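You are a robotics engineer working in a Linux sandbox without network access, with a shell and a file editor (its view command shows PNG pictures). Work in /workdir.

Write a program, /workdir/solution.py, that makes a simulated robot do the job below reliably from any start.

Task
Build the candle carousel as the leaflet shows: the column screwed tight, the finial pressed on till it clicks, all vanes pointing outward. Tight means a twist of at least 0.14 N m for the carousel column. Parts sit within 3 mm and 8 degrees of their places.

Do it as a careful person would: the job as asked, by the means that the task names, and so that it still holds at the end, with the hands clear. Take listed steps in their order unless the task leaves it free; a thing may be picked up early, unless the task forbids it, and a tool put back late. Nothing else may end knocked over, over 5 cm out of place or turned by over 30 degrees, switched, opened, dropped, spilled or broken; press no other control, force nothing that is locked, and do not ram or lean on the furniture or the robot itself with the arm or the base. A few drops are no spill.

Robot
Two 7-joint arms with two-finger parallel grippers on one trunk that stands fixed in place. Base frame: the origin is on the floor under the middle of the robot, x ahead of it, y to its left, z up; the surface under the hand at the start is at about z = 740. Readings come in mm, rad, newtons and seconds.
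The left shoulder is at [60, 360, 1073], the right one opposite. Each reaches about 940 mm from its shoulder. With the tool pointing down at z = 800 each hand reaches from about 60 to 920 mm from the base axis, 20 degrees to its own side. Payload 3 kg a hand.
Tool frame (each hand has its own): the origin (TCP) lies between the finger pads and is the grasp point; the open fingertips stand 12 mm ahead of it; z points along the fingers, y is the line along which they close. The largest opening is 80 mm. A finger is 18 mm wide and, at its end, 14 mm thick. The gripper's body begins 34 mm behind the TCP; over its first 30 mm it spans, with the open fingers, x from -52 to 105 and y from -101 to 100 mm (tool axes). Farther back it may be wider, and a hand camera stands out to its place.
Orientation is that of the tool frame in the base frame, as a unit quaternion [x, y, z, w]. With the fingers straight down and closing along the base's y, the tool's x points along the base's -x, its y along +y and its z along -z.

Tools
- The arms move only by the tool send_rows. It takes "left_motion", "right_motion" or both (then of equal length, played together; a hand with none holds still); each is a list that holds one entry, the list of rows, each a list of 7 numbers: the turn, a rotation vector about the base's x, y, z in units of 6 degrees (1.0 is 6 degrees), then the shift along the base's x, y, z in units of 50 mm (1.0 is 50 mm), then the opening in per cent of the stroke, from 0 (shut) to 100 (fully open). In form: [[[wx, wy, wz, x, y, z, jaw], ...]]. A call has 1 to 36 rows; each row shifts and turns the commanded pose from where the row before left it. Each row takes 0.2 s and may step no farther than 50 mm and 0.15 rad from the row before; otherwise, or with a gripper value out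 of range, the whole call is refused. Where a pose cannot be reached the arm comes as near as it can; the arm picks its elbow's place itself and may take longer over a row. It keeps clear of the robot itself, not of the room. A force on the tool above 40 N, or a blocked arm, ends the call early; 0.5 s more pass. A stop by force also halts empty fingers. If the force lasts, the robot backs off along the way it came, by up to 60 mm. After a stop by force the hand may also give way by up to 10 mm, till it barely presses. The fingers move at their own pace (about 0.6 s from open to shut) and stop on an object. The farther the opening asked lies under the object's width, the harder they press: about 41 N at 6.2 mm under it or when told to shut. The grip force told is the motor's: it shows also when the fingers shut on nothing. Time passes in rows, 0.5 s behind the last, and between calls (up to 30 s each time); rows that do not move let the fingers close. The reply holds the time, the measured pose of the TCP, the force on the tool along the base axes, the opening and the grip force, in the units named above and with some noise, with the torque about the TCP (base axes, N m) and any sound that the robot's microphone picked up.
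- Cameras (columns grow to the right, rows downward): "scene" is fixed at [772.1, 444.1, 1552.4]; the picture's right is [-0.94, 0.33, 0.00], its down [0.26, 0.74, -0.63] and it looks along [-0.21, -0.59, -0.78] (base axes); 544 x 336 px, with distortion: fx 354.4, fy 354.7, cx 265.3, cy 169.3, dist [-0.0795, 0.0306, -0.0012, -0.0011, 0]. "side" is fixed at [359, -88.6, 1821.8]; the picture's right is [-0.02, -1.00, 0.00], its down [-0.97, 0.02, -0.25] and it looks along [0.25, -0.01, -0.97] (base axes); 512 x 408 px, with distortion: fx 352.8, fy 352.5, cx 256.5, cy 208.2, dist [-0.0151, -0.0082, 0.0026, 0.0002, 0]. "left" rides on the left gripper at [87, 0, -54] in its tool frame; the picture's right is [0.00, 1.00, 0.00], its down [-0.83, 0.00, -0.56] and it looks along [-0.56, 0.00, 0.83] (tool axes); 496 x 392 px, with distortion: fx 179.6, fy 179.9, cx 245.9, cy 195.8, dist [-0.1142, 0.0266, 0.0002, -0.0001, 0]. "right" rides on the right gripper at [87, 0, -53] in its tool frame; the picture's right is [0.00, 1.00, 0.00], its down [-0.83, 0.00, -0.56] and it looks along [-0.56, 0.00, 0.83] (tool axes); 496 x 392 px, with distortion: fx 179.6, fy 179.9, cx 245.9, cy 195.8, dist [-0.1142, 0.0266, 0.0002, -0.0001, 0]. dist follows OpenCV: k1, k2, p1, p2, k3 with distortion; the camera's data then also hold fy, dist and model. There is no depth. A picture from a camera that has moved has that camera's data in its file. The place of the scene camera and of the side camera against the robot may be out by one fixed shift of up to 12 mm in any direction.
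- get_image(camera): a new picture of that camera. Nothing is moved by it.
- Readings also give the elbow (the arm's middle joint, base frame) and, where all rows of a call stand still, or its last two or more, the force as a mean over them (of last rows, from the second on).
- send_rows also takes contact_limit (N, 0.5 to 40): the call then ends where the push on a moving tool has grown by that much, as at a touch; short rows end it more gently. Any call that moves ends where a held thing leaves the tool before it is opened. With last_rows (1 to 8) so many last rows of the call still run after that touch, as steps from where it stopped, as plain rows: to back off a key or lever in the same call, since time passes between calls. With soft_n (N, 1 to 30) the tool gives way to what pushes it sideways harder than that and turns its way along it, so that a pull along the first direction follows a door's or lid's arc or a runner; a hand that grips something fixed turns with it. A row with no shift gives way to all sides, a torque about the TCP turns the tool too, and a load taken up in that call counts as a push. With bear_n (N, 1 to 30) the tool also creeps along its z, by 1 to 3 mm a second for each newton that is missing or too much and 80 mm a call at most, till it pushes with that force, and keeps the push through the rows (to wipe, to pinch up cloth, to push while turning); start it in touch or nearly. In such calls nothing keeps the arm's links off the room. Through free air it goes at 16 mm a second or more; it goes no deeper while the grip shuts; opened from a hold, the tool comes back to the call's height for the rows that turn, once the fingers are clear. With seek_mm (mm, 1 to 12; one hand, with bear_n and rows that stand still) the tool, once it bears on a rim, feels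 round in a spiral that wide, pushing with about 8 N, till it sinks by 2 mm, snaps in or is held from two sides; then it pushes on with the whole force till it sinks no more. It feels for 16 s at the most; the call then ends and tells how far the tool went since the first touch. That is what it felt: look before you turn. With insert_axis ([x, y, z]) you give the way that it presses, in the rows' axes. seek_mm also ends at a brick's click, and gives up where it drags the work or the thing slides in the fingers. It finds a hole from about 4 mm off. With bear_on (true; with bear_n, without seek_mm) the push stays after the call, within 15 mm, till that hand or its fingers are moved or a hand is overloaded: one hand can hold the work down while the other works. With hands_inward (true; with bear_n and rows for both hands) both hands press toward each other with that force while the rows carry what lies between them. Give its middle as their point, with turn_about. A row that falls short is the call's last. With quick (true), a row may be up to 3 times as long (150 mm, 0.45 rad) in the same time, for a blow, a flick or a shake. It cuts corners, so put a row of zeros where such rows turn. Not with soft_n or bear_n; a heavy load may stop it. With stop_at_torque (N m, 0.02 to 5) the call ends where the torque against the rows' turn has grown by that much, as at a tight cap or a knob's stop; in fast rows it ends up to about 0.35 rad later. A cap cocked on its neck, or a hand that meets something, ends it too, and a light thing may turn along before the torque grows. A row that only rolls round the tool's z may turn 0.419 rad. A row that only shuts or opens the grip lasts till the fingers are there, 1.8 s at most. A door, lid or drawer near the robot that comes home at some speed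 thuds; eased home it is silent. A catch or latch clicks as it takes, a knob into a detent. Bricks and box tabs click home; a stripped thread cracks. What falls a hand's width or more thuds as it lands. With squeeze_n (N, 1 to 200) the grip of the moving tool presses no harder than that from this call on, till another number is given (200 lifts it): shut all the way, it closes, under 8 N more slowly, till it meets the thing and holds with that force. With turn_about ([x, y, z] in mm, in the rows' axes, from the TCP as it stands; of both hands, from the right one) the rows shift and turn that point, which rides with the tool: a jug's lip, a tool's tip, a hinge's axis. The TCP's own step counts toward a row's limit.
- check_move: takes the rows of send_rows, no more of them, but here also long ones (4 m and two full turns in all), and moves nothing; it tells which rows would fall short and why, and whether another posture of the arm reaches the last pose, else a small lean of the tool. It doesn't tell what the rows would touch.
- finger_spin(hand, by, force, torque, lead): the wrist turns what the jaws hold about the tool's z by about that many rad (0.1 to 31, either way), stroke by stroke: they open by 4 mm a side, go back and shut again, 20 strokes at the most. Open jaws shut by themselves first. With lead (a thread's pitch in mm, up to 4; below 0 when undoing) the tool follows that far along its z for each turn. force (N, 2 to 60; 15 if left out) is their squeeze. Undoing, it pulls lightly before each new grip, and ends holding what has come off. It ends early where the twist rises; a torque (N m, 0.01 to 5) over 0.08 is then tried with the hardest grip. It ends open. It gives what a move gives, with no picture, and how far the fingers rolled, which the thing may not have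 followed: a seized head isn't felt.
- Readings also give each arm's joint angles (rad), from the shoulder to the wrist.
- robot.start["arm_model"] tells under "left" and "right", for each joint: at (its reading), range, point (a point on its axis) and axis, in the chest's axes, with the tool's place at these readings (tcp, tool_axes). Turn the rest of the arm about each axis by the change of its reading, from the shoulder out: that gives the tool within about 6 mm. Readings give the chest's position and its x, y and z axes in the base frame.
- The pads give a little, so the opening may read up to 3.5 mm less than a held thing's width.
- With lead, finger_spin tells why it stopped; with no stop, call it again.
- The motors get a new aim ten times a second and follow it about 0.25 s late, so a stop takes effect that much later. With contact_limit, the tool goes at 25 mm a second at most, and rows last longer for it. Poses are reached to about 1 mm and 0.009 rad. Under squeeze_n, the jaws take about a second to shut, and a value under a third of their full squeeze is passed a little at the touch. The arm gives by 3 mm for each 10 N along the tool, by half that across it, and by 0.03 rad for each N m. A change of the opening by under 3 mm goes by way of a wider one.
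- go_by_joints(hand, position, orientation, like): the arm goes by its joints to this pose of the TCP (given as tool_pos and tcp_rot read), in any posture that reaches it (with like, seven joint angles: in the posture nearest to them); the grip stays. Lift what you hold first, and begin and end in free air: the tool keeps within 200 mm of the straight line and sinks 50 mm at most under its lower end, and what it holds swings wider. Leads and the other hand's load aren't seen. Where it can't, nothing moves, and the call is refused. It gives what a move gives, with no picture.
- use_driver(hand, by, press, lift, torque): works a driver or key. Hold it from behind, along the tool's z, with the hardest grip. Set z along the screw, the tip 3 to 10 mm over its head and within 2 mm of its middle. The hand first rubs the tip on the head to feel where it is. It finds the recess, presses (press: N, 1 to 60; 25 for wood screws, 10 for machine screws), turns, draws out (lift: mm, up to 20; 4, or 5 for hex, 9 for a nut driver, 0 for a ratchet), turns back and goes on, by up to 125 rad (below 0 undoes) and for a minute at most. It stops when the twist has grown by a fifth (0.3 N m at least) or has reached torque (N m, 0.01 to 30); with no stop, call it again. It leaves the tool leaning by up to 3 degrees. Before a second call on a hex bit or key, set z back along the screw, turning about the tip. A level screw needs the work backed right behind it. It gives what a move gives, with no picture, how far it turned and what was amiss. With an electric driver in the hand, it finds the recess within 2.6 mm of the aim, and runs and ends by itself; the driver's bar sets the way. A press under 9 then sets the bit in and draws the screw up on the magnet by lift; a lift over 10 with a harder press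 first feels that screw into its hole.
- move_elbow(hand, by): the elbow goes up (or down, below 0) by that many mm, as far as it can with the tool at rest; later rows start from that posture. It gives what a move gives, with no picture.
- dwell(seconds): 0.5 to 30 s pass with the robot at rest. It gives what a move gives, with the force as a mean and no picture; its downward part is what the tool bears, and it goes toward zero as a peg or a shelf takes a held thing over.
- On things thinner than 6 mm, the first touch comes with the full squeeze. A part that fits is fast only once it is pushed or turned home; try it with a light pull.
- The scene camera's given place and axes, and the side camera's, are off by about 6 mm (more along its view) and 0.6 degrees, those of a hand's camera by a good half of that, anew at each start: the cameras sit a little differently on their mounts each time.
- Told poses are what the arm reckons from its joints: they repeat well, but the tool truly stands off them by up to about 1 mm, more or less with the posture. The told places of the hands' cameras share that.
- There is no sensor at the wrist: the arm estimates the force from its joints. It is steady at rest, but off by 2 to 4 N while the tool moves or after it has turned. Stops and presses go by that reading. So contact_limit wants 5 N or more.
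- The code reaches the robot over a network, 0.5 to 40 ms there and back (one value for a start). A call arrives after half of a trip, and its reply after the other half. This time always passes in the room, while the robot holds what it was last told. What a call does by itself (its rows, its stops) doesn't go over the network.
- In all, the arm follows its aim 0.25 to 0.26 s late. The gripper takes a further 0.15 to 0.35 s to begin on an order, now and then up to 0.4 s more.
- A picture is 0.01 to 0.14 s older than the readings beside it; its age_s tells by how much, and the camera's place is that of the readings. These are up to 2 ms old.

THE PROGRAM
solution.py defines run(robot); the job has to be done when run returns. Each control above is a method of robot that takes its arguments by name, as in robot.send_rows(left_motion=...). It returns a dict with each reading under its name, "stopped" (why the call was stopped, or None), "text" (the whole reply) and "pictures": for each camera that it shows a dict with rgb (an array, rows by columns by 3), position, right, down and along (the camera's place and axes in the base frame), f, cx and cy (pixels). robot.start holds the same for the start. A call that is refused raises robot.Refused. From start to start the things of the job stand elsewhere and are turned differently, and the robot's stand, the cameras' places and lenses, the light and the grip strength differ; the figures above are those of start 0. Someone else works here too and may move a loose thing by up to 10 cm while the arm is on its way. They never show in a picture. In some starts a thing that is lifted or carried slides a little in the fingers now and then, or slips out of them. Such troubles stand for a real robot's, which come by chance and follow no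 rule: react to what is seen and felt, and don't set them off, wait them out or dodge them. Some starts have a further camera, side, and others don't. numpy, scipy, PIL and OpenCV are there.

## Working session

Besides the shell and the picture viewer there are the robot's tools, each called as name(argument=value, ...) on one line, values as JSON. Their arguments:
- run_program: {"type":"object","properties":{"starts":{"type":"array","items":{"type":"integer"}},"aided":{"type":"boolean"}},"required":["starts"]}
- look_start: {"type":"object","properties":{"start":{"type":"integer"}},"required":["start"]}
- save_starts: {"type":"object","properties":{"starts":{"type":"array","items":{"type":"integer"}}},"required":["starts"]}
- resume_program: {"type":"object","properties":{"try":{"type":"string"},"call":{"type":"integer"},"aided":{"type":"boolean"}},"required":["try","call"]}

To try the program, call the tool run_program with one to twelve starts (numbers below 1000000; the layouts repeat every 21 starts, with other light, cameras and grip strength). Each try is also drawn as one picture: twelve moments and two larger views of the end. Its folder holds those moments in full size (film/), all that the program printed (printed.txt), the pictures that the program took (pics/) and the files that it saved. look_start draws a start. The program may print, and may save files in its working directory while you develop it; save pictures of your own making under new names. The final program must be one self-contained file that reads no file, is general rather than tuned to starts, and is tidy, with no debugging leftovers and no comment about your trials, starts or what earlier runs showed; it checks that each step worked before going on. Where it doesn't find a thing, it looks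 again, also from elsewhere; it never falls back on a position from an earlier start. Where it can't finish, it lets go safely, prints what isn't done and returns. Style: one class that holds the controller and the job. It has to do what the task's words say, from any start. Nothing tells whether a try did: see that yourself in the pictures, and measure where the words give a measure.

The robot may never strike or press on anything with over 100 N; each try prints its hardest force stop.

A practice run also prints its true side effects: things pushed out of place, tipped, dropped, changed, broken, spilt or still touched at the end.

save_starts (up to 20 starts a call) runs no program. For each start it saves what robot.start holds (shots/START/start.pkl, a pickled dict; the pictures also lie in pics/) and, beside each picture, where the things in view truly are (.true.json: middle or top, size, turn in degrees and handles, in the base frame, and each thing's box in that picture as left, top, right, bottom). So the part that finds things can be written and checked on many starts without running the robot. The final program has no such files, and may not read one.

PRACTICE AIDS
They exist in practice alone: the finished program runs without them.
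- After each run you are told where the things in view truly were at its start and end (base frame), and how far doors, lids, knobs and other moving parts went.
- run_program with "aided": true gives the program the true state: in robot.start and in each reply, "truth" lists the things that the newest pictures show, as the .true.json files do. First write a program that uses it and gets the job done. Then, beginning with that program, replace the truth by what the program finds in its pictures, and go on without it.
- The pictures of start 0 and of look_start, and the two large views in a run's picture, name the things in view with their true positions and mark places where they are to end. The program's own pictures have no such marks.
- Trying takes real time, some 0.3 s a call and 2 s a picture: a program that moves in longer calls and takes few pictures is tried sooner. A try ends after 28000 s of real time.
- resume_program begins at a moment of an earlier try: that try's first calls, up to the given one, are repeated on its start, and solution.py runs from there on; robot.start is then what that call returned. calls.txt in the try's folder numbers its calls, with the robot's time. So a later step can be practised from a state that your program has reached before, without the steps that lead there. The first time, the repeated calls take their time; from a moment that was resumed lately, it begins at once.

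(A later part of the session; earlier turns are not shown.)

```bash
cd /workdir && cat src/60_job.py src/90_run.py
```

```text
    # --------------------------------------------------------------------- job

    def list_places(self):
        """The leaflet's steps: which kind of part goes where on which other."""
        def add(kind, on, offset):
            self.places.append(Record(kind=kind, on=on, offset=offset, thing=None))
            return self.places[-1]

        for holder in [add(HOLDER, self.base, recess) for recess in RECESSES]:
            add(TEALIGHT, holder, shift(0, 0, 2))
        column = add(COLUMN, self.base, shift(0, 0, BASE_TOP))
        hub = add(HUB, column, shift(0, 0, 117) @ turn(Z * deg(30)))
        add(FINIAL, hub, shift(0, 0, 36))
        for slot in SLOTS:
            add(VANE, hub, slot)

    def seat(self, place):
        return place.on.thing.pose @ place.offset

    def next_place(self):
        """The next empty place; for a vane the slot that points most to the left of the right arm's way."""
        empty = [place for place in self.places if not place.thing]
        if empty and empty[0].kind is VANE:
            way = bearing(heading(self.base.thing.pose[:3, 3] - self.shoulder("right")) + deg(120))
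            return max(empty, key=lambda place: self.seat(place)[:3, 0] @ way)
        return empty[0] if empty else None

    def seating(self, hand, place, hold, width):
        """The best way for a hand with this hold on a part to bring it to its place, or None."""
        options, kind = [], place.kind
        for yaw in np.linspace(0, 2 * np.pi, kind.fold or 18, endpoint=False):
            tool = self.seat(place) @ shift(0, 0, SEATS[kind.name].stop + 2) @ turn(Z * yaw) @ hold
            options.append(Record(yaw=yaw, tool=tool, hover=shift(0, 0, 50) @ tool, opening=width + 10, cost=0))
        beside = self.riders(place.on.thing) if kind is VANE else []
        return self.choose(hand, options, self.obstacles(hand, *beside, *self.loose(kind), alone=True))

    def passes(self, hand, kind, hold, role):
        """The roles by which the hands must take a part over in turn before it can be mounted."""
        if kind is VANE and hand == "right":
            return [] if stands_in_hand(hold) else ["blade", "top"]
        return [] if role == "top" or kind is FINIAL else ["top"]

    def plan_pick(self, hand, thing, place, points):
        """The best grasp of a part from which the hands can go on to mount it, or None."""
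        costs = {}

        def further(option):
            grasp = option.grasp
            if grasp.family not in costs:
                roles = self.passes(hand, thing.kind, grasp.pose, grasp.role)
                if roles:
                    costs[grasp.family] = len(roles) / 2 if fitting(thing.kind, grasp.pose, grasp.width, roles[0], 3.5) else None
                elif thing.kind is VANE:
                    costs[grasp.family] = 0
                else:
                    seating = self.seating(hand, place, grasp.pose, grasp.width)
                    costs[grasp.family] = seating and seating.total
            return costs[grasp.family]

        roles = {"left": ["blade"], "right": ["top", "ends"]}[hand] if thing.kind is VANE else ["top", "side", "bottom"]
        grasps = [grasp for grasp in thing.kind.grasps if grasp.role in roles and (thing.kind is not COLUMN or grasp.cost == 0)]
        return self.choose(hand, self.grasp_options(thing, grasps), points, further)

    def make_room(self):
        """Set aside the vanes that the finished carousel would shut in."""
        finished = apply(self.base.thing.pose, FINISHED.skin)
        gone = self.loose(HOLDER, TEALIGHT, COLUMN, HUB, FINIAL)
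        for thing in self.loose(VANE):
            if norm(thing.pose[:2, 3] - self.base.thing.pose[:2, 3]) > 330:
                continue
            points = np.vstack([self.obstacles("right", *gone, alone=True), finished])
            if not self.plan_pick("right", thing, None, points) and self.verify(thing):
                if not self.plan_pick("right", thing, None, points):
                    self.set_aside(thing)

    def fetch(self, parts, place):
        """Get one of the parts into a hand so that it can go to its place; returns that hand."""
        for thing in parts:
            plans = [(hand, plan) for hand in HANDS
                     if (plan := self.plan_pick(hand, thing, place, self.obstacles(hand, alone=True)))]
            if plans:
                break
            if self.on_carousel(thing) and self.set_aside(thing):
                raise RuntimeError(f"a {place.kind.name} had to be taken off the carousel first")
        else:
            if any(map(self.set_aside, parts)):
                raise RuntimeError(f"a {place.kind.name} had to be laid elsewhere first")
            for thing in parts:
                thing.score = 0.0
            raise RuntimeError(f"no hand gets at a {place.kind.name}")
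        hand, plan = min(plans, key=lambda pair: pair[1].total)
        self.pick(hand, thing, plan)
        for role in self.passes(hand, thing.kind, thing.hold, plan.grasp.role):
            self.pass_on(hand, role)
            hand = OTHER[hand]
        self.park(OTHER[hand])
        return hand

    def is_seated(self, thing, place, high=5):
        """Whether a part is in its place, and no higher than that, as nearly as pictures tell; the hub may have turned."""
        local = inverse(place.on.thing.pose) @ thing.pose
        if thing.kind is VANE:
            local = turn(Z * (heading(place.offset[:3, 3]) - heading(local[:3, 3]))) @ local
        off, level = inverse(place.offset) @ local, np.cos(deg(14))
        high += SEATS["column"].stop * (thing.kind is COLUMN)
        return norm(off[:2, 3]) < 6 and -6 < off[2, 3] < high and off[2, 2] > level and (thing.kind is not VANE or off[0, 0] > level)

    def entered(self, thing):
        """The empty place that a loose part has fallen into, or None. A holder may only seem to be in its shallow one."""
        empty = [place for place in self.places if place.kind is thing.kind and not place.thing and place.on.thing]
        if empty and thing.kind is not HOLDER:
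            place = min(empty, key=lambda place: norm(self.seat(place)[:3, 3] - thing.pose[:3, 3]))
            if self.is_seated(thing, place, high=14 if thing.kind is VANE or thing.kind is FINIAL else 6):
                return place
        return None

    def on_carousel(self, thing):
        """Whether a loose part lies on the base or on what it bears."""
        points = apply(inverse(self.base.thing.pose) @ thing.pose, thing.kind.skin)
        return np.any((norm(points[:, :2]) < 88) & (points[:, 2] > BASE_TOP - 6))

    def sight(self, hand, place):
        """From above a place, measure how the part is held and where the thing stands that is to bear it."""
        thing, parent = self.held[hand], place.on.thing
        aside = 0 if thing.kind is VANE else -30
        views = self.glance(hand, (aside, 35, 0), (aside, -35, 0))
        self.check_hold(hand)
        if thing.kind is VANE and not stands_in_hand(thing.hold):
            raise RuntimeError("the vane has slid too far in the fingers")
        if thing.kind is VANE:
            self.orient(parent, views, most=18)
        self.locate(parent, views, ROCKING if parent.kind is HUB or parent.kind is COLUMN else RESTING)

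    def insert(self, hand, place):
        """Bring the held part over its place and lower it in; after a miss, feel beside, and now and then measure anew."""
        thing, seat = self.held[hand], SEATS[place.kind.name]
        option = self.seating(hand, place, thing.hold, thing.grasp.width)
        if not option:
            raise RuntimeError(f"the {thing.kind.name} can't be brought to its place")
        self.travel(hand, option.hover, option.joints)
        axes = frame(np.zeros(3), Z, option.tool[:3, 1])[:3, :2]

        def goal(height, probe=(0, 0)):
            return shift(axes @ probe) @ self.seat(place) @ shift(0, 0, height) @ turn(Z * option.yaw) @ thing.hold

        def height():
            return apply(inverse(self.seat(place)), thing.pose[:3, 3])[2]

        def enters(probe):
            self.sounds = ""
            for force in (seat.force, seat.force + 5):
                self.line(hand, goal(seat.stop - 1 - force / 3, probe), 12, contact_limit=force)
                self.check_hold(hand)
                if "snap" in self.sounds:
                    return True
                if thing.kind is not FINIAL and not seat.stop + 3 < height() < seat.entry - 4.5:
                    break
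            return height() < seat.inside

        misses = []
        for _ in range(3):
            self.sight(hand, place)
            self.line(hand, goal(50))
            self.line(hand, goal(seat.entry + 14), 60, contact_limit=8)
            clear, misses = seat.entry + 4, misses[3:]
            for _ in range(5):
                probe = likeliest(misses)
                self.settle(hand, goal(clear, probe), 25)
                if enters(probe):
                    return
                if height() > seat.entry + 6:
                    place.on.thing.score = 0.0
                    raise RuntimeError(f"the {thing.kind.name} meets something above its place")
                misses.append(difference(goal(height()), self.pose(hand))[0] @ axes)
                clear = max(seat.entry + 4, height() + 5)
                self.line(hand, shift(0, 0, clear + 1 - height()) @ self.pose(hand), 25)
                self.check_hold(hand)
            self.line(hand, goal(50), 60)
        raise RuntimeError(f"the {thing.kind.name} doesn't go into its place")

    def roll(self, hand, angle, step, **options):
        count = int(np.ceil(abs(angle) / step))
        return count > 0 and self.rows(hand, [(self.aim[hand][:3, 2] * angle / count, np.zeros(3))] * count, **options)

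    def screw(self, hand, place, free):
        """Turn the gripped column down until it is tight; for the first free rad it surely runs freely.

        The hand presses so that the base stays. When the column is home, the twist grows until the fingers slip and
        sink on it or the base turns along; either takes well over the twist that is asked for.
        """
        base, (low, high) = self.base.thing, self.model[hand]["range"][6]
        sense = np.sign(self.forward(hand, self.joints(hand))[2][6] @ self.aim[hand][:3, 2])

        def room(way):
            joint = self.joints(hand)[6]
            return max(0.0, (high - joint if way * sense > 0 else joint - low) - 0.5)

        def press(depth):
            self.line(hand, shift(0, 0, self.pose(hand)[2, 3] - self.aim[hand][2, 3] - depth) @ self.aim[hand], 20)

        stalls = 0
        for _ in range(12):
            self.grip(hand, 0, squeeze=30)
            press(3.5 if free > 4 else 6)
            if free > 0.4:
                start = room(1)
                self.roll(hand, min(start, free), 0.25, stop_at_torque=0.4)
                free -= start - room(1)
            else:
                level, yaw = self.pose(hand)[2, 3], heading(base.pose[:3, 0])
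                sunk = dragged = False
                while room(1) > 0.3 and not (sunk or dragged):
                    self.roll(hand, 0.3, 0.15)
                    level -= 0.3 * PITCH
                    self.orient(base, [self.look(hand)], most=24)
                    sunk, dragged = level - self.pose(hand)[2, 3] > 2, wrap(yaw - heading(base.pose[:3, 0])) > deg(7)
                stalls = stalls + sunk + 2 * dragged
            press(0)
            self.tight = stalls > 1
            if self.tight:
                return
            self.grip(hand, 40)
            self.roll(hand, -min(room(-1), 5.0), 0.41)
            self.glimpse(base, [self.look(hand)], RESTING)
            middle = apply(self.seat(place), (112 + max(0, free + 5) * PITCH) * Z)
            self.settle(hand, shift(middle - self.aim[hand][:3, 3]) @ self.aim[hand], 20)
        raise RuntimeError("the column doesn't get tight")

    def regrip(self, thing):
        """Grip a part that stands in its place, in order to drive it home; returns the hand."""
        grasps = [grasp for grasp in thing.kind.grasps if grasp.role == "top" and (grasp.cost == 0 or thing.kind is VANE)]
        for hand in self.hands_near(thing):
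            option = self.choose(hand, self.grasp_options(thing, grasps), self.obstacles(hand, alone=True))
            if option:
                self.park(OTHER[hand])
                self.take(hand, thing, option)
                self.held[hand] = None
                return hand
        raise RuntimeError(f"no hand gets at the {thing.kind.name}")

    def index_hub(self, hand, place):
        """With the vane just put in, turn the hub on by a slot and to the leaflet's angle, and let it come to rest."""
        hub, centre = place.on.thing, place.on.thing.pose[:3, 3]
        angle = wrap(heading(self.base.thing.pose[:3, 0]) + deg(30) - heading(hub.pose[:3, 0]), deg(60))
        angle -= deg(60) if self.next_place() else 0
        self.line(hand, shift(0, 0, self.pose(hand)[2, 3] + 1 - self.aim[hand][2, 3]) @ self.aim[hand], 20)
        turns = [shift(centre) @ turn(Z * part) @ shift(-centre) for part in np.linspace(0, angle, 3 + int(abs(angle) / 0.1))]
        poses = [part @ self.aim[hand] for part in turns]
        self.rows(hand, [difference(*pair)[::-1] for pair in zip(poses, poses[1:])])
        self.shove(hub, turns[-1] @ hub.pose)
        self.grip(hand, self.opening(hand) + 4)
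        self.call("dwell", seconds=2)

    def confirm(self, hand, place):
        """Let go of a part and see that it sits in its place."""
        self.let_go(hand, 2 if place.kind is VANE else 5)
        thing, parent, views = place.thing, place.on.thing, self.glance(hand, (-25, 35, 0))
        if place.kind is VANE:
            self.orient(parent, views, most=24)
        elif place.kind is not FINIAL:
            self.glimpse(self.base.thing, views, RESTING)
            self.reseat()
        seated = self.sits(place, views, UPRIGHT if place.kind is COLUMN else ROCKING)
        if seated and place.kind is COLUMN and thing.pose[2, 3] - self.seat(place)[2, 3] > 4:
            self.tight = False
        self.reseat()
        if not seated:
            thing.score = 0.0
            raise RuntimeError(f"the {thing.kind.name} isn't seen in its place")

    def drive_home(self, thing, place):
        """Go on with a part that has fallen into its place; the finial, and a vane that stands high, are pressed down."""
        if thing.kind is FINIAL or not self.is_seated(thing, place, high=6):
            hand = self.regrip(thing)
            self.line(hand, shift(0, 0, -15) @ self.aim[hand], 12, contact_limit=SEATS[thing.kind.name].force + 5)
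            self.occupy(place, thing)
            self.confirm(hand, place)
        else:
            self.occupy(place, thing)
            self.find_carousel()

    def mount(self, place):
        """Put a part in this place, or go on with one that has got into a place already."""
        if place.kind is HUB and not self.tight:
            hand = self.regrip(place.on.thing)
            self.screw(hand, place.on, free=0)
            return self.confirm(hand, place.on)
        parts = self.supply(place.kind)
        for thing in parts:
            if entered := self.entered(thing):
                return self.drive_home(thing, entered)
        hand = self.fetch(parts, place)
        self.insert(hand, place)
        self.occupy(place, self.held[hand])
        self.held[hand] = None
        if place.kind is COLUMN:
            self.screw(hand, place, free=18)
        if place.kind is VANE:
            self.index_hub(hand, place)
        return self.confirm(hand, place)

    def occupy(self, place, thing):
        place.thing, thing.tumbled, thing.score = thing, False, 1.0
        thing.pose = self.seat(place) @ DROOP if thing.kind is VANE else self.seat(place)

    def recover(self):
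        """Free both hands after a setback."""
        for hand in HANDS:
            if not self.held[hand] and self.busy[hand]:
                self.let_go(hand, 4)
        for hand in HANDS:
            if self.held[hand]:
                self.line(hand, shift(0, 0, 15) @ self.aim[hand], 40)
                self.put_down(hand)

    def work(self):
        """Go on with the job from whatever state it is in."""
        self.recover()
        if not self.base.thing or self.streak % 4 == 3:
            self.survey(twist=0.1 * self.streak)
        if any(part.score < PLAUSIBLE for part in [self.base.thing] + self.riders(self.base.thing)):
            self.find_carousel()
        if not any(place.thing for place in self.places) and self.streak < 6:
            self.make_room()
        while place := self.next_place():
            self.mount(place)
            self.streak = 0
        if not self.audit():
            raise RuntimeError("not all parts are seen in their places")

    def build(self):
        for hand in HANDS:
            self.calibrate(hand, self.develop(hand, self.robot.start["pictures"][hand]))
        self.list_places()
        for _ in range(SETBACKS):
            try:
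                self.work()
                break
            except (RuntimeError, self.robot.Refused) as setback:
                print(f"Setback: {setback}.")
                self.streak += 1
        self.withdraw()
        undone = [place.kind.name for place in self.places if not place.thing] + ["tightening"] * (not self.tight)
        print("Not done: " + ", ".join(undone) + "." if undone else "The carousel is built.")

    def withdraw(self):
        """Leave both hands empty and clear of the work, as far as that can be."""
        for step in (self.recover, *(functools.partial(self.park, hand) for hand in HANDS)):
            try:
                step()
            except (RuntimeError, self.robot.Refused) as setback:
                print(f"Setback: {setback}.")


def run(robot):
    Carousel(robot).build()
```

```bash
cd /workdir && cat src/20_vision.py
```

```text
    # ------------------------------------------------------------------ vision

    def develop(self, hand, picture):
        """A picture with its camera's true place and with what may stand in its way."""
        axes = np.transpose([picture[key] for key in ("right", "down", "along")])
        tool = self.pose(hand)
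        tool[:3, :3] = Rotation.from_matrix(axes @ CAMERA_MOUNT[:3, :3].T).as_matrix()
        other = OTHER[hand]
        blinds = [(tool, solid(box(*part.T), 100)) for part in gripper(self.opening(hand))[:5]]
        blinds += [(self.pose(other), solid(box(*part.T), 100)) for part in gripper(self.opening(other))]
        rgb = np.float32(picture["rgb"] / 255)
        return Record(hand=hand, rgb=rgb, tints=tints(rgb), tool=tool, blinds=blinds,
                      pose=tool @ self.camera[hand], dist=picture["dist"],
                      focal=np.array([picture["f"], picture["fy"]]), centre=np.array([picture["cx"], picture["cy"]]))

    def look(self, hand):
        return self.develop(hand, self.call("get_image", camera=hand)["pictures"][hand])

    def calibrate(self, hand, view):
        """Find how the camera sits on its mount from where it sees the hand's own dark pads."""
        half = self.opening(hand) / 2
        sides = np.array([[1, 1, 1], [1, -1, 1]])[:, None]
        on = [(9, 7.5, -3), (9, 7.5, 2), (9, 7.5, 8), (9, 3, 8), (-6, 3, -4.5), (-6, 7, -4.5), (0, 7, -4.5)]
        beside = [(9, 11, -3), (9, 11, 2), (9, 11, 8), (9, 4, 13), (9, 7, 13), (-10, 4, -6.5), (-10, 7, -6.5)]
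        trials = box(np.arange(-8, 9), np.arange(-8, 9), np.arange(-12, 13, 2))
        light = np.log(cv2.GaussianBlur(view.rgb.mean(2), (0, 0), 1) + 0.04)
        dark, bright = (sample(light, project(view, apply(view.tool, trials[:, None] + (
            (points + half * Y) * sides).reshape(-1, 3)))).mean(1) for points in (on, beside))
        edges = [((x, y, z), Y, X, X) for x, z in ((7.3, 11), (-9, -5.08)) for y in np.linspace(3.5, 7, 5)]
        edges += [((9, 9.3, z), Z, X, X) for z in np.linspace(-3, 7, 10)]
        edges = np.array(edges, float) + [half * Y, 0 * Y, 0 * Y, 0 * Y]
        edges = np.concatenate([edges, edges * [1, -1, 1]])
        pads = Record(contrast="table", solids=[], edges=edges, owner=np.zeros(len(edges)),
                      tinted=np.zeros(len(edges), bool), middle=np.zeros(3), fold=1)
        seen = Record(kind=pads, pose=view.tool @ shift(trials[np.argmax(bright - dark)]))
        self.fit(seen, [Record(**{**vars(view), "blinds": []})], [9, 9, 9, 1e-5, 1e-5, 1e-5], (3, 2, 1.5, 1.5))
        self.camera[hand] = shift(-apply(inverse(view.tool), seen.pose[:3, 3])) @ self.camera[hand]

    def square_cameras(self, views, things):
        """Turn each camera about its pads until all views agree on where the things stand."""
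        slopes, errors = [np.eye(6) * 60], [np.zeros(6)]
        for thing in things:
            pose, rows = thing.pose, []
            for view in views:
                self.fit(thing, [view], RESTING, (4, 2, 1.5))
                middle = apply(thing.pose, thing.kind.middle)
                ray = middle - view.pose[:3, 3]
                if self.judge(thing, [view]).score > 0.6 and unit(ray)[2] < -0.6:
                    swing = np.cross(view.tool[:3, :3].T, middle - view.tool[:3, 3])
                    swing = (swing - swing[:, 2:] * ray / ray[2])[:, :2].T
                    rows.append(np.c_[swing * (view.hand == "left"), swing * (view.hand == "right"), -middle[:2]])
                thing.pose = pose
            if rows:
                rows = np.vstack(rows - np.mean(rows, axis=0))
                slopes.append(rows[:, :6])
                errors.append(rows[:, 6])
        slopes, errors = np.vstack(slopes), np.concatenate(errors)
        turns = least_squares(lambda x: slopes @ x / 400 - errors, np.zeros(6), loss="soft_l1", f_scale=0.5).x / 400
        for hand, rotation in zip(HANDS, turns.reshape(2, 3)):
            self.camera[hand] = turn(rotation) @ self.camera[hand]
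        for view in views:
            view.pose = view.tool @ self.camera[view.hand]

    def blinds(self, view, ignored):
        return view.blinds + [(thing.pose, part) for thing in self.things if thing is not ignored
                              for part in thing.kind.solids]

    def in_sight(self, view, points, ignored=None):
        pixels = project(view, points)
        seen = np.all((pixels > 4) & (pixels < np.array(view.rgb.shape[1::-1]) - 5), 1)
        for pose, part in self.blinds(view, ignored):
            if seen.any():
                back = inverse(pose)
                seen[seen] = ~screened(apply(back, view.pose[:3, 3]), apply(back, points[seen]), part, 0.5)
        return seen

    def edges(self, thing, view):
        """The thing's edges that the view shows, with normals in the picture that point outward."""
        kind, eye = thing.kind, apply(inverse(thing.pose), view.pose[:3, 3])
        points, tangents, first, second = np.moveaxis(kind.edges, 1, 0)
        rays = unit(eye - points)
        facing = np.sum(rays * first, 1), np.sum(rays * second, 1)
        outline = facing[0] * facing[1] <= 0
        sharp = (np.sum(first * second, 1) < 0.6) | (kind.owner >= len(kind.solids))
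        shown = outline | (sharp & (np.minimum(*facing) > 0.2))
        for i, part in enumerate(kind.solids):
            others = shown & (kind.owner != i)
            shown[others] = ~screened(eye, points[others] + 0.3 * rays[others], part, -0.1)
            if i in kind.owner[kind.tinted]:
                outline[others] &= ~screened(eye, points[others] - 200 * rays[others], part, -0.1)
        outline &= kind.tinted
        expected = np.sum(shown & outline)
        shown[shown] = self.in_sight(view, apply(thing.pose, points[shown] + 2 * rays[shown]), thing)
        outward = np.cross(tangents, rays)
        tangents = tangents * np.where(np.sum(outward * (first + second), 1) < 0, -1, 1)[:, None]
        points, ahead = apply(thing.pose, points[shown]), apply(thing.pose, (points + 0.1 * tangents)[shown])
        pixels = project(view, points)
        normals = unit(project(view, ahead) - pixels)[:, ::-1] * [-1, 1]
        return Record(points=points, pixels=pixels, normals=normals, outline=outline[shown], expected=expected,
                      marked=kind.owner[shown] >= len(kind.solids))

    def fit(self, thing, views, slack, reaches=(6, 6, 3, 3, 1.5, 1.5), axes=np.eye(3), helpers=()):
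        """Move a thing's pose until its edges, and those of the helpers that ride on it, lie on those of the pictures.

        slack tells how far it may shift along and turn about each of the axes.
        """
        scale = np.kron(np.eye(2), axes) * slack
        gone, across, starts = np.zeros(6), thing.pose[:3, 1], [helper.pose for helper in helpers]
        for reach in reaches:
            middle = apply(thing.pose, thing.kind.middle)
            rows = [np.zeros((0, 7))]
            for part, view in itertools.product([thing, *helpers], views):
                edges = self.edges(part, view)
                if len(edges.points):
                    offset, contrast = strongest_edges(view, edges, reach, part.kind.contrast)
                    moved = project(view, edges.points[:, None] + 0.1 * np.eye(3)) - edges.pixels[:, None]
                    slope = 10 * np.sum(moved * edges.normals[:, None], 2)
                    slope = np.c_[slope, np.cross(edges.points - middle, slope)] @ scale
                    rows.append(np.c_[slope, offset][contrast > 0.08])
            slopes, offsets, step = np.vstack(rows)[:, :6], np.vstack(rows)[:, 6], np.zeros(6)
            for width in (reach, reach / 2, reach / 3, reach / 4, reach / 4):
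                weights = 1 / (width ** 2 + (offsets - slopes @ step) ** 2) / 4
                step = np.linalg.solve(slopes.T @ (slopes * weights[:, None]) + np.eye(6),
                                       slopes.T @ (weights * offsets) - gone)
            gone += step
            move, rotation = (scale @ step).reshape(2, 3)
            for part in (thing, *helpers):
                part.pose = shift(middle + move) @ turn(rotation) @ shift(-middle) @ part.pose
        for helper, start in zip(helpers, starts):
            helper.pose = start
        if thing.kind.fold == 0:
            thing.pose = frame(thing.pose[:3, 3], thing.pose[:3, 2], across)

    def judge(self, thing, views):
        """How well the pictures bear a pose out: by colour and edges, by the marks alone, and whether they deny it."""
        colour, edge, marked, expected = [], [], [], []
        for view in views:
            edges = self.edges(thing, view)
            expected.append(edges.expected)
            if len(edges.points):
                pixels, normals = edges.pixels[edges.outline], edges.normals[edges.outline]
                tint = view.tints[thing.kind.contrast]
                colour += list(ramp(sample(tint, pixels - 1.2 * normals) - sample(tint, pixels + 2.2 * normals), 0, 1))
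                offset, contrast = strongest_edges(view, edges, 1.5, thing.kind.contrast)
                found = ramp(contrast, 0.04, 0.2) * (1 - ramp(np.abs(offset), 0.3, 1.2))
                edge += list(found[edges.outline])
                marked += list(found[edges.marked])
        count = max(len(colour), 0.5 * max(expected), 1)
        total = (sum(colour) + sum(edge)) / 2
        return Record(score=total / count, colour=sum(colour) / count, marks=sum(marked) / max(len(marked), 10),
                      denied=len(colour) > 15 and total < 0.3 * len(colour))

    def covered(self, view, things=()):
        """The pixels taken up by the hands and by the given things."""
        mask = np.zeros(view.rgb.shape[:2], np.uint8)
        for pose, part in view.blinds + [(thing.pose, part) for thing in things for part in thing.kind.solids]:
            points = part.corners
            if len(points) == 8:
                points = np.linspace(points[:, None], points[None], 17).reshape(-1, 3)
            points = apply(pose, points)
            points = points[unit(points - view.pose[:3, 3]) @ view.pose[:3, 2] > 0.3]
            if len(points) > 2:
                cv2.fillConvexPoly(mask, cv2.convexHull(np.int32(project(view, points) * 8)), 1, shift=3)
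        return cv2.dilate(mask, np.ones((3, 3), np.uint8)) > 0

    def beyond_table(self, view):
        """The pixels whose rays miss the table."""
        height, width = view.rgb.shape[:2]
        spots = onto_level(view, box(np.arange(4, height, 8), np.arange(4, width, 8), [0])[:, 1::-1], TABLE)
        missed = KDTree(self.table).query(spots)[0].reshape(len(range(4, height, 8)), -1) > 10
        return cv2.resize(np.float32(missed), (width, height)) > 0.5

    def misfit(self, kind, poses, fields):
        """A rough cost for many poses: the corners should lie in the colour, the outermost on its border."""
        points = np.einsum("nij,kj->nki", poses[:, :3, :3], kind.core) + poses[:, None, :3, 3]
        total = np.maximum(0, TABLE - 2 - points[..., 2].min(1)) / 5
        for view, field in fields:
            pixels = project(view, points).astype(np.float32)
            outside, inside, hidden = np.moveaxis(sample(field, pixels, 1.0), -1, 0)
            extreme = np.argmax(pixels @ COMPASS, 1)
            loose = np.take_along_axis((inside + outside) * (1 - hidden), extreme, 1).mean(1)
            total = total + ((outside - 0.7) * (1 - hidden)).mean(1) + loose
        return total

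    def clues(self, kind, views, area, tumbled):
        """Where unexplained colour of a kind may stand in the area, and each view's distances to its borders."""
        rest = np.mean([apply(rest, kind.middle)[2] for rest in kind.rests])
        heights = TABLE + (np.arange(6, 190, 6) if tumbled else np.array([rest]))
        fields, seeds = [], [np.zeros((0, 3))]
        for view in views:
            alike = [thing for thing in self.things if thing.kind.tint == kind.tint or thing.kind is LEAFLET]
            hidden = self.covered(view, alike) | self.beyond_table(view)
            mask = (view.tints[kind.tint] > 0.5) & ~hidden
            mask &= ~(self.covered(view, self.loose(BASE)) & (view.tints["brown"] > 0.1))
            pixels = np.argwhere(cv2.blur(np.float32(mask), (3, 3)) > 0.6)[::2, ::-1]
            if not len(pixels):
                continue
            spots = np.vstack([onto_level(view, pixels, height) for height in heights])
            seeds.append(spots[area(spots)])
            if len(seeds[-1]):
                size = 0.15 * kind.size * view.focal[0] / np.median(norm(seeds[-1] - view.pose[:3, 3]))
                outside, inside = (np.minimum(cv2.distanceTransform(np.uint8(side), cv2.DIST_L2, 3) / size, 1)
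                                   for side in (~(mask | hidden), mask))
                fields.append((view, np.dstack([outside, inside, np.float32(hidden)])))
        seeds = thin(np.vstack(seeds), kind.size / (12 if tumbled else 6))
        if tumbled and len(seeds):
            outside, _, hidden = np.moveaxis([sample(field, project(view, seeds), 1.0) for view, field in fields], -1, 0)
            seeds = seeds[(np.sum((outside < 0.1) & (hidden < 0.5), 0) > 1) & (np.max(outside * (1 - hidden), 0) < 0.4)]
        return seeds, fields

    def discover(self, kind, views, area, tumbled, misses):
        """A new thing of a kind where area(points) holds, or None. Unless tumbled, it rests on the table.

        Poor matches are added to misses, and their places aren't tried again.
        """
        seeds, fields = self.clues(kind, views, area, tumbled)
        for _ in range(12 - len(misses)):
            for miss in misses:
                seeds = seeds[norm(seeds[:, :2] - miss.seed[:2]) > kind.size / 3]
            if not len(seeds):
                break
            thing = self.best_match(kind, seeds, fields, tumbled)
            middle = apply(thing.pose, kind.middle)
            known = any(norm(apply(other.pose, kind.middle) - middle) < 10 for other in self.things if other.kind is kind)
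            if known or not area(middle) or apply(thing.pose, kind.corners)[:, 2].min() < TABLE - 4:
                thing.score = 0.0
            if thing.score > PLAUSIBLE:
                return thing
            misses.append(thing)
        return None

    def best_match(self, kind, seeds, fields, tumbled):
        """Try many poses about the most promising seed, improve them by chance steps, and fit the best."""
        if tumbled:
            places = seeds[self.random.integers(len(seeds), size=6000)]
            poses = np.tile(np.eye(4), (len(places), 1, 1))
            poses[:, :3, :3] = Rotation.random(len(places), self.random).as_matrix()
            poses[:, :3, 3] = places - poses[:, :3, :3] @ kind.middle
        else:
            rests = np.array([turn(Z * yaw) @ rest for rest in kind.rests
                              for yaw in (deg(np.arange(0, 360, 20)) if kind.fold in (1, 2) else [0])])
            rests[:, :2, 3] = -(rests[:, :2, :3] @ kind.middle)
            places = np.repeat(seeds * [1, 1, 0] + TABLE * Z, len(rests), 0)
            poses = np.tile(rests, (len(seeds), 1, 1))
            poses[:, :3, 3] += places
        costs = self.misfit(kind, poses, fields)
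        first = np.argmin(costs)
        guess = apply(poses[first], kind.core)
        fields = sorted(fields, key=lambda pair: (sample(pair[1], project(pair[0], guess), 1.0)[:, 2].mean() - 1)
                        / norm(pair[0].pose[:3, 3] - places[first]))[:4]
        near = norm(places - places[first]) < 0.5 * kind.size
        poses = poses[near][np.argsort(costs[near])[:240]]
        freedom = np.ones(6) if tumbled else np.array([1, 1, 0, 0, 0, 1.0])
        poses = self.climb(lambda trials: self.misfit(kind, trials, fields), poses, kind.middle,
                           freedom * np.repeat([0.05 * kind.size, 0.25], 3), 2 if tumbled else 1)
        views, matches = [view for view, _ in fields], []
        for pose in poses:
            if len(matches) < 4 and all(apart(kind, pose, match.first) > 0.12 * kind.size for match in matches):
                match = Record(kind=kind, pose=pose, first=pose, seed=places[first], tumbled=tumbled)
                self.fit(match, views, FREE if tumbled else RESTING, (4, 3, 2, 1.5))
                match.score = self.judge(match, views).score
                matches.append(match)
        best = max(matches, key=lambda match: match.score)
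        self.try_reversed(best, views, FREE if tumbled else RESTING)
        return self.steadied(best, views) if tumbled else best

    def steadied(self, match, views):
        """A tumbled match, laid in one of its kind's ways of resting if that fits nearly as well."""
        kind, middle, matches = match.kind, apply(match.pose, match.kind.middle), [(0, match)]
        for rest in kind.rests:
            attitude = turn(Z * heading(match.pose[:3, 0])) @ rest
            for on_table in (True, False) if kind.fold != 1 else (True,):
                pose = shift((middle - apply(attitude, kind.middle)) * [1, 1, not on_table] + on_table * TABLE * Z) @ attitude
                if apart(kind, pose, match.pose) < (0.1 if kind is VANE else 0.5) * kind.size:
                    level = Record(**{**vars(match), "pose": pose, "tumbled": not on_table})
                    self.fit(level, views, RESTING if on_table else UPRIGHT, (4, 3, 2, 1.5))
                    level.score = self.judge(level, views).score
                    matches.append((0.03 if kind is VANE else 0.05 + 0.04 * on_table, level))
        return max(matches, key=lambda pair: pair[0] + pair[1].score)[1]

    def try_reversed(self, thing, views, slack):
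        """A vane looks much the same with tenon and top exchanged; turn it over if that fits better."""
        if thing.kind is not VANE or (thing.pose[2, 2] > 0.99 and slack is not FREE):
            return False
        pose, score = thing.pose, self.judge(thing, views).score
        thing.pose = pose @ shift(0, 0, 48) @ turn(X * np.pi)
        self.fit(thing, views, slack, (4, 3, 2, 1.5))
        other = self.judge(thing, views).score
        if other > score and apply(thing.pose, VANE.corners)[:, 2].min() > TABLE - 4:
            thing.score = other
            return True
        thing.pose = pose
        return False

    def climb(self, cost, poses, pivot, stride, effort):
        """Lower the cost of poses by ever smaller chance steps, dropping the worse ones; the best come first."""
        for keep, size in ((240, 1), (120, 0.8), (60, 0.6), (40, 0.45), (24, 0.3), (16, 0.2), (16, 0.1)):
            poses = poses[np.argsort(cost(poses))[:keep]]
            for _ in range(effort):
                steps = self.random.normal(size=(len(poses), 720 * effort // keep, 6)) * size * stride
                steps[:, 0] = 0
                trials, steps = np.repeat(poses, steps.shape[1], 0), steps.reshape(-1, 6)
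                trials[:, :3, 3] += trials[:, :3, :3] @ pivot + steps[:, :3]
                trials[:, :3, :3] = Rotation.from_rotvec(steps[:, 3:]).as_matrix() @ trials[:, :3, :3]
                trials[:, :3, 3] -= trials[:, :3, :3] @ pivot
                best = np.argmin(cost(trials).reshape(len(poses), -1), 1)
                poses = trials.reshape(len(poses), -1, 4, 4)[np.arange(len(poses)), best]
        return poses[np.argsort(cost(poses))]

    def find_leaflet(self, views):
        """Find the standing leaflet by what is printed on it."""
        layers = [np.dstack([cv2.GaussianBlur(view.rgb.mean(2), (0, 0), 1), np.float32(~self.covered(view))])
                  for view in views]

        def cost(poses, step):
            spots = box(np.arange(8, 292, step), np.arange(-200, 201, step), [0])
            depth = (1 - norm((spots[:, None, :2] - PRINTS[:, :2]) / PRINTS[:, 2:4])) * PRINTS[:, 2:4].min(1)
            darkness = np.max(ramp(depth, -step / 2, step / 2) * PRINTS[:, 4], 1)
            points = np.einsum("nij,kj->nki", poses[:, :3, :3], apply(SHEET, spots)) + poses[:, None, :3, 3]
            total = 0
            for view, layer in zip(views, layers):
                light, seen = np.moveaxis(sample(layer, project(view, points)), -1, 0)
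                count = seen.sum(1, keepdims=True) + 1e-3
                one, other = (seen * (x - np.sum(seen * x, 1, keepdims=True) / count) for x in (light, darkness))
                total = total + np.sum(one * other, 1) / (norm(one) * norm(other) + 1) * seen.mean(1)
            return total

        poses = np.array([shift(x, y, TABLE) @ turn(Z * yaw) for x, y, yaw in
                          box(np.arange(600, 1050, 18), np.arange(-600, 300, 18), deg([-8, 0, 8]))])
        poses = poses[np.argsort(cost(poses, 18))[:20]]
        pose = self.climb(lambda trials: cost(trials, 9), poses, np.zeros(3), [10, 10, 0, 0, 0, 0.06], 1)[0]
        return Record(kind=LEAFLET, pose=pose, score=1.0)


    def map_table(self, views):
        """Note the table's extent; returns points in all that stands on it, where no view sees through to the table."""
        grid = box(np.arange(200, 1100, 10), np.arange(-900, 700, 10), TABLE + np.array([0, 10, 30, 50, 70]))
        grid, votes = grid.reshape(90, 160, 5, 3), 0
        for view in views:
            table = cv2.morphologyEx(view.tints["table"], cv2.MORPH_OPEN, np.ones((11, 11), np.uint8))
            free = np.float32(~self.covered(view))
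            votes = votes + sample(np.dstack([table * free, free]), project(view, grid))
        clear, seen = np.moveaxis(votes, -1, 0)
        _, labels = cv2.connectedComponents(np.uint8(clear[..., 0] > 0.5 * seen[..., 0] + 0.1))
        cells = np.argwhere(labels == np.argmax(np.bincount(labels[labels > 0])))
        table = cv2.fillConvexPoly(np.zeros(labels.shape, np.uint8), cv2.convexHull(np.int32(cells[:, ::-1])), 1)
        table = cv2.erode(table, np.ones((5, 5), np.uint8), borderValue=0) > 0
        self.table = grid[table, 0]
        filled = np.logical_and.accumulate((clear < 0.5) & (seen > 1.5), axis=2) & table[..., None]
        return grid[:, :, 1:][filled[..., 1:]]
```

```bash
cd /workdir && cat src/30_plan.py src/40_find.py
```

```text
    # ---------------------------------------------------------------- planning

    def obstacles(self, hand, *ignored, alone=False):
        """Points on all that a hand must keep off; the other hand is among them unless alone."""
        points = [apply(thing.pose, thing.kind.skin) for thing in without(self.things, self.held[hand], *ignored)]
        points += [apply(leaflet.pose, WALL) for leaflet in self.loose(LEAFLET)]
        if not alone:
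            points.append(apply(self.pose(OTHER[hand]), gripper_skin(self.opening(OTHER[hand]))))
        return np.vstack(points + [self.clutter])

    def load(self, hand):
        """What the hand holds, as boxes in the tool frame."""
        if not self.held[hand]:
            return None
        parts = [apply(inverse(self.held[hand].hold), part.corners) for part in self.held[hand].kind.solids]
        return np.array([[corners.min(0), corners.max(0)] for corners in parts])

    def arm_gap(self, hand, joints, points):
        """The room left round the forearm and the wrist."""
        tool, pivots, axes = self.forward(hand, joints)
        forearm = np.linspace(pivots[3], pivots[4], 7)[2:, None] + np.outer([-55, 0, 55], axes[5])
        centres = np.vstack([forearm.reshape(-1, 3), apply(tool, [-200 * Z, -235 * Z])])
        points = points[points[:, 2] > centres[:, 2].min() - 100]
        return min(norm(points[:, None] - centres).min(initial=200), centres[:, 2].min() - TABLE) - 58

    def choose(self, hand, options, points, further=None, margin=0):
        """The best option whose tool pose the hand can reach from its hover without touching anything, or None.

        further(option) gives what an option costs later on, or None where it leads nowhere. After setbacks in a row
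        the costs are blurred, so that the same choice isn't made again.
        """
        def guess(option):
            blur = 0.2 * np.clip(self.streak - 1, 0, 4) * self.random.normal()
            return option.cost + blur + 0.15 * norm(difference(self.aim[hand], option.tool)[1])

        near = [option for option in options if max(norm(apply(pose, -207 * Z) - self.shoulder(hand))
                                                    for pose in (option.tool, option.hover)) < REACH]
        best, successes = None, 0
        for cost, option in sorted(((guess(option), option) for option in near), key=lambda pair: pair[0]):
            if best and (cost + 0.3 > best.total or successes > 7):
                break
            if min(gaps(option.tool, option.opening, points)) < 0:
                continue
            fingers, body = np.min([gaps(pose, option.opening, points)
                                    for pose in np.linspace(option.tool, option.hover, 3)], 0)
            cost += 0.25 * max(0, 4 - fingers) + 0.08 * max(0, 15 - body)
            if fingers < 0 or body < margin or (best and cost + 0.3 > best.total):
                continue
            for joints in self.postures(hand, option.tool):
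                hovering = self.solve(hand, option.hover, joints)
                if hovering is not None and min(self.arm_gap(hand, posture, points) for posture in (joints, hovering)) > 0:
                    later = further(option) if further else 0
                    if later is not None:
                        total = cost + later + self.strain(hand, joints)
                        successes += 1
                        if not best or total < best.total:
                            best = Record(**vars(option), joints=hovering, posture=joints, total=total)
                    break
        return best

    def detours(self, hand, pose, posture, floor):
        """Stops above and beside a tool pose, each with its joint angles."""
        inward = heading(self.shoulder(hand) - pose[:3, 3])
        asides = [0 * Z, -70 * pose[:3, 2], -160 * pose[:3, 2]] + [90 * bearing(inward + deg(90 * k)) for k in range(4)]
        for aside, height in itertools.product(asides, {0, max(0, floor - pose[2, 3]), 40, 90, 150, 220, 300}):
            stop = shift(aside + height * Z) @ pose
            if norm(aside) + height > 10 and stop[2, 3] < 1200 and (joints := self.solve(hand, stop, posture)) is not None:
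                yield stop, joints

    def route(self, hand, goal, joints, floor, margin):
        """The stops of a short clear way by the joints to a goal, or None. It rather keeps above floor."""
        points, load = self.obstacles(hand), self.load(hand)
        stops = [(self.aim[hand], self.joints(hand)), (goal, joints)]

        def room(posture):
            tool = self.forward(hand, posture)[0]
            return tool[:3, 3], min(*gaps(tool, self.opening(hand), points, load, TABLE + 10),
                                    self.arm_gap(hand, posture, points))

        def free(posture):
            point, gap = room(posture)
            return gap > min(margin, *(spare - 1.5 + margin * norm(point - place) / 100 for place, spare in tight))

        def clear(start, end):
            count = np.abs(end[1] - start[1]).max() / 0.05 + norm(end[0][:3, 3] - start[0][:3, 3]) / 20
            return all(map(free, self.random.permutation(np.linspace(start[1], end[1], int(count) + 2))))

        tight = [room(posture) for _, posture in stops]
        home = fingers_down(PARKING[hand])
        extra = [stop for end in stops for stop in self.detours(hand, *end, floor)] + [(home, self.postures(hand, home)[0])]
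        stops += [stop for stop in extra if free(stop[1])]
        places, postures = np.array([pose[:3, 3] for pose, _ in stops]), np.array([posture for _, posture in stops])
        ways, swings = places[:, None] - places, np.abs(postures[:, None] - postures).max(2)
        sweeps = np.clip(norm(ways[..., :2]) / 100 + np.maximum(0, swings - 0.8), 0, 3)
        costs = 1 + swings / 2 + norm(ways) / 300 + sweeps * np.maximum(0, floor - np.minimum.outer(*[places[:, 2]] * 2)) / 25
        if load is not None:
            risks = np.maximum(0, places[:, 2] - floor - 60) / 150 + self.brink(places)
            costs += np.add.outer(risks, risks) / 2
        passed = set()
        for _ in range(300):
            following = dijkstra(costs, indices=1, return_predecessors=True)[1]
            path = [0]
            while path[-1] not in (1, -9999):
                path.append(following[path[-1]])
            if path[-1] != 1:
                break
            for one, other in zip(path, path[1:]):
                if (one, other) not in passed and not clear(stops[one], stops[other]):
                    costs[one, other] = costs[other, one] = np.inf
                    costs[[stop for stop in (one, other) if stop > 1]] += 0.2
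                    break
                passed.add((one, other))
            else:
                return [stops[stop] for stop in path[1:]]
        return None

    def travel(self, hand, goal, joints, floor=TABLE + 75):
        """Go round all that is known to a goal; where no way is found or the robot refuses it, try another."""
        for higher, margin in ((0, 15), (90, 8), (200, 3)):
            if norm(goal[:3, 3] - self.aim[hand][:3, 3]) < 2 and np.abs(joints - self.joints(hand)).max() < 0.05:
                return
            stops = self.route(hand, goal, joints, floor + higher, margin)
            if stops and all(self.swing(hand, *stop) for stop in stops):
                return
        raise RuntimeError(f"the {hand} hand has no clear way")

    def is_parked(self, hand):
        return norm(self.aim[hand][:3, 3] - PARKING[hand]) < 20

    def park(self, hand):
        if not self.is_parked(hand):
            goal = fingers_down(PARKING[hand])
            self.travel(hand, goal, self.postures(hand, goal)[0])

    def brink(self, points):
        """A cost for being so near the table's front edge that a part that falls there may roll off."""
        return np.maximum(0, self.table[:, 0].min() + 190 - points[:, 0]) / 60

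    def free_spots(self):
        """A few roomy places on the table that both hands reach, away from the carousel: (cost, point)."""
        spots = self.table[(self.table[:, 0] > 370) & (self.table[:, 0] < 720)]
        known = [apply(thing.pose, thing.kind.skin) for thing in without(self.things, *self.held.values())]
        room = KDTree(np.vstack(known + [self.clutter])[:, :2]).query(spots[:, :2])[0]
        far = np.max([norm(spots[:, :2] - self.shoulder(hand)[:2]) for hand in HANDS], 0)
        costs = (np.maximum(0, 85 - room) / 15 + np.maximum(0, far - 660) / 60 + self.brink(spots)
                 + np.maximum(0, 290 - norm(spots - self.base.thing.pose[:3, 3])) / 60 + (room < 45) * 99)
        found = []
        while len(found) < 5 and costs.min() < 99:
            found.append((costs.min(), spots[np.argmin(costs)]))
            costs[norm(spots - found[-1][1]) < 70] = 99
        return found

    # --------------------------------------------------- knowing where things are

    def riders(self, thing):
        """The parts that are mounted on a thing, and those on them."""
        direct = [place.thing for place in self.places if place.thing and place.on.thing is thing]
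        return direct + [rider for part in direct for rider in self.riders(part)]

    def pointers(self, thing):
        """The mounted parts that show how the base or the hub is turned."""
        kinds = {"base": ("holder", "tealight"), "hub": ("vane",)}.get(thing.kind.name, ())
        return [part for part in self.riders(thing) if part.kind.name in kinds]

    def shove(self, thing, pose):
        """Note a thing's new pose, for all that it bears and for the hand that holds it."""
        change = pose @ inverse(thing.pose)
        for part in [thing] + self.riders(thing):
            part.pose = change @ part.pose
        for hand in HANDS:
            if self.held[hand] is thing:
                thing.hold = inverse(pose) @ self.pose(hand)

    def loose(self, *kinds):
        mounted = [place.thing for place in self.places]
        return [thing for thing in without(self.things, *mounted) if any(thing.kind is kind for kind in kinds)]

    def slack(self, thing):
        """How a thing that lies still may be off its believed pose."""
        if any(thing is held for held in self.held.values()):
            return FREE
        if thing.tumbled:
            return UPRIGHT if thing.kind.fold != 1 and thing.pose[2, 2] > 0.9999 else FREE
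        mounted = any(place.thing is thing for place in self.places)
        if mounted and thing.kind is COLUMN and not self.tight:
            return UPRIGHT
        return ROCKING if thing.kind is VANE or (mounted and thing.kind is HUB) else RESTING

    def glimpse(self, thing, views, slack):
        """Refine a thing's pose; returns whether it is there, and still there in the last view."""
        before, pointers = thing.pose, self.pointers(thing)
        self.fit(thing, views, slack, helpers=pointers if len(pointers) >= thing.kind.fold else [])
        there = self.judge(thing, views).score > PLAUSIBLE and not self.judge(thing, views[-1:]).denied
        found, thing.pose = thing.pose, before
        if there:
            self.shove(thing, found)
        return there

    def locate(self, thing, views, slack):
        if not self.glimpse(thing, views, slack):
            thing.score = 0.0
            raise RuntimeError(f"the {thing.kind.name} isn't where it was")

    def orient(self, thing, views, most=180):
        """Turn a round thing, by so many degrees at most, until its openings and what it bears agree with the views."""
        start, riders = thing.pose, self.pointers(thing)
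        views = sorted(views, key=lambda view: -len(self.edges(thing, view).points))[:3]

        def agreement(angle):
            self.shove(thing, start @ turn(Z * angle))
            return (self.judge(thing, views).marks + sum(self.judge(part, views).colour for part in riders)
                    - 0.02 * abs(angle))

        most = min(most, 180 if riders else 180 // thing.kind.fold)
        self.shove(thing, start @ turn(Z * max(deg(np.arange(-most, most, 3)), key=agreement)))
        self.glimpse(thing, sorted(views, key=lambda view: self.judge(thing, [view]).score), self.slack(thing))

    def overview(self, twist):
        views = []
        for hand, x, y, yaw in STATIONS:
            self.park(OTHER[hand])
            goal = viewpoint(np.array([x, y, 1130.0]), 0, deg(yaw) + twist, deg(68))
            for joints in self.postures(hand, goal)[:1]:
                self.travel(hand, goal, joints, floor=1030)
                views.append(self.look(hand))
        return views

    def lacking(self, kind):
        """How many parts of a kind are still to be found."""
        wanted = sum(place.kind is kind and not place.thing for place in self.places) if kind.grasps else 1
        return wanted - len(self.loose(kind))

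    def gather(self, kind, views):
        """Find the things of a kind that are lacking; failing that, note where they may be."""
        doubtful = []
        for tumbled in (False, True) if kind.grasps else (False,):
            misses = []
            while self.lacking(kind) > 0 and (thing := self.discover(kind, views, in_work_area, tumbled, misses)):
                self.things.append(thing)
            doubtful += misses
        for thing in sorted(doubtful, key=lambda thing: -thing.score):
            middles = [apply(other.pose, kind.middle) for other in [thing] + self.loose(kind)]
            if self.lacking(kind) > 0 and thing.score > 0.25 and np.sum(norm(middles - middles[0]) < 40) == 1:
                self.things.append(thing)

    def explain_clutter(self):
        known = KDTree(np.vstack([apply(thing.pose, thing.kind.skin)[:, :2] for thing in self.things]))
        self.clutter = self.clutter[known.query(self.clutter[:, :2])[0] > 30]

    def survey(self, twist=0.0):
        """Look over the whole table and find all the parts that aren't mounted yet."""
        views = self.overview(twist)
        self.things = without(self.things, *self.loose(LEAFLET)) + [self.find_leaflet(views)]
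        self.clutter = self.map_table(views)
        self.things = without(self.things, *self.loose(RACK, *PARTS))
        for kind in (BASE, RACK, *PARTS[:-1]):
            self.gather(kind, views)
        if not self.base.thing:
            if not self.loose(BASE):
                raise RuntimeError("the base isn't in sight")
            self.square_cameras(views, self.loose(BASE, HUB, HOLDER, TEALIGHT))
            for thing in self.loose(BASE, RACK, *PARTS):
                self.fit(thing, views, FREE if thing.tumbled else RESTING)
                thing.score = self.judge(thing, views).score
            self.orient(self.loose(BASE)[0], views)
            self.base.thing = self.loose(BASE)[0]
        self.gather(VANE, views)
        self.explain_clutter()

    def peer(self, thing, earlier):
        """Look at a thing's place from close by, from another side than in the earlier views."""
        place = apply(thing.pose, thing.kind.middle)
        top = max(apply(part.pose, part.kind.corners)[:, 2].max() for part in [thing] + self.riders(thing))
        distance = 190 + 1.2 * (top - place[2])
        hand = "left" if place[1] > 60 else "right"
        self.park(OTHER[hand])
        options, around = [], place + box([-20, 20], [-20, 20], [5])
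        for yaw, elevation, farther in itertools.product(deg(np.arange(0, 360, 30)), deg([56, 72, 42]), (0, 70, 150)):
            tool = viewpoint(place, distance + farther, yaw, elevation)
            eye = (tool @ CAMERA_MOUNT)[:3, 3]
            alike = max([unit(eye - place) @ unit(view.pose[:3, 3] - place) for view in earlier], default=0)
            hidden = np.any([screened(apply(inverse(other.pose), eye), apply(inverse(other.pose), around), part, 0)
                             for other in without(self.things, thing, *self.riders(thing))
                             if norm(other.pose[:3, 3] - place) < 300 for part in other.kind.solids] + [around[:, 0] < 0], 0)
            options.append(Record(tool=tool, hover=tool, opening=self.opening(hand),
                                  cost=farther / 100 + abs(elevation - 1) + 12 * max(0, alike - 0.7) + 3 * hidden.mean()))
        option = self.choose(hand, options, self.obstacles(hand), margin=15)
        if not option:
            raise RuntimeError(f"there is no view of the {thing.kind.name}")
        self.travel(hand, option.tool, option.joints, floor=top + 40)
        return self.look(hand)

    def search(self, thing):
        """Look for a thing round its last place, from ever more sides; returns the views, or None if it isn't there."""
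        place, views, best = apply(thing.pose, thing.kind.middle), [self.peer(thing, [])], None

        def area(points):
            return (norm(points[..., :2] - place[:2]) < 190) & in_work_area(points)

        while len(views) < 4 and not (best and best.score > SURE):
            views.append(self.peer(thing, views))
            known, self.things = self.things, without(self.things, thing)
            same = Record(kind=thing.kind, pose=thing.pose, tumbled=thing.tumbled)
            self.fit(same, views, self.slack(thing))
            same.score = self.judge(same, views).score
            matches = [self.steadied(same, views) if same.tumbled else same] + ([best] if best else [])
            self.things = without(self.things, *self.riders(thing))
            for tumbled in (False, True) if thing.kind is not BASE else (False,):
                if max(match.score for match in matches) < SURE + 0.1:
                    matches += filter(None, [self.discover(thing.kind, views, area, tumbled, [])])
            self.things = known
            best = max(matches, key=lambda match: match.score - 0.04 * match.tumbled)
        if best.score < PLAUSIBLE:
            return None
        if thing.kind is BASE:
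            best.pose[:3, :3] = thing.pose[:3, :3]
        self.shove(thing, best.pose)
        thing.score, thing.tumbled = max(best.score, SURE), best.tumbled
        self.explain_clutter()
        return views

    def find_carousel(self):
        """Find the base again with all that is on it, and how it and the hub are turned."""
        views = self.search(self.base.thing)
        if not views:
            raise RuntimeError("the base isn't in sight")
        self.orient(self.base.thing, views)
        self.reseat()
        for place in self.places:
            if place.thing and place.kind is HUB:
                self.orient(place.thing, views)
        for place in reversed(self.places):
            if place.thing and place.thing.score < PLAUSIBLE:
                place.thing.score = 1.0
                if not self.riders(place.thing) and not self.sits(place, views, self.slack(place.thing)):
                    self.recheck(place)
        self.reseat()

    def reseat(self):
        """Take the mounted parts to be just in their places again; only the hub keeps its own turn."""
        for place in self.places:
            if place.thing:
                spin = heading((inverse(self.seat(place)) @ place.thing.pose)[:3, 0]) if place.kind is HUB else 0.0
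                place.thing.pose = self.seat(place) @ (DROOP if place.kind is VANE else turn(Z * spin))

    def audit(self):
        """Look the finished carousel over from several sides; returns whether all parts are seen in their places."""
        unseen = [place for place in self.places if not self.riders(place.thing)]
        hub, views = unseen[-1].on.thing, []
        while unseen and len(views) < 4:
            views.append(self.peer(hub, views))
            if len(views) > 1:
                self.orient(hub, views, most=30)
                unseen = [place for place in unseen if not any(self.sits(place, [view], HELD_DOWN) for view in views)]
        return all([self.recheck(place) for place in unseen])

    def sits(self, place, views, slack):
        return self.glimpse(place.thing, views, slack) and self.is_seated(place.thing, place)

    def recheck(self, place):
        """Look closely for a mounted part that wasn't seen; unless it is in its place, it counts as loose again."""
        thing, place.thing.score = place.thing, 0.0
        if self.search(thing) and self.is_seated(thing, place):
            self.occupy(place, thing)
        else:
            place.thing, thing.tumbled = None, thing.tumbled or thing.score < SURE
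        return bool(place.thing)

    def verify(self, thing):
        """Look for a loose part whose pose is in doubt; one that isn't found is forgotten."""
        if thing.score < SURE and not self.search(thing):
            self.things = without(self.things, thing)
            return False
        return True

    def supply(self, kind):
        """The loose parts of a kind, each at a sure pose, the nearest to the base first."""
        for attempt in range(4):
            if parts := list(filter(self.verify, self.loose(kind))):
                return sorted(parts, key=lambda thing: norm(thing.pose[:2, 3] - self.base.thing.pose[:2, 3]))
            if attempt < 3:
                self.survey(twist=0.5 * attempt)
        raise RuntimeError(f"no {kind.name} is in sight")
```

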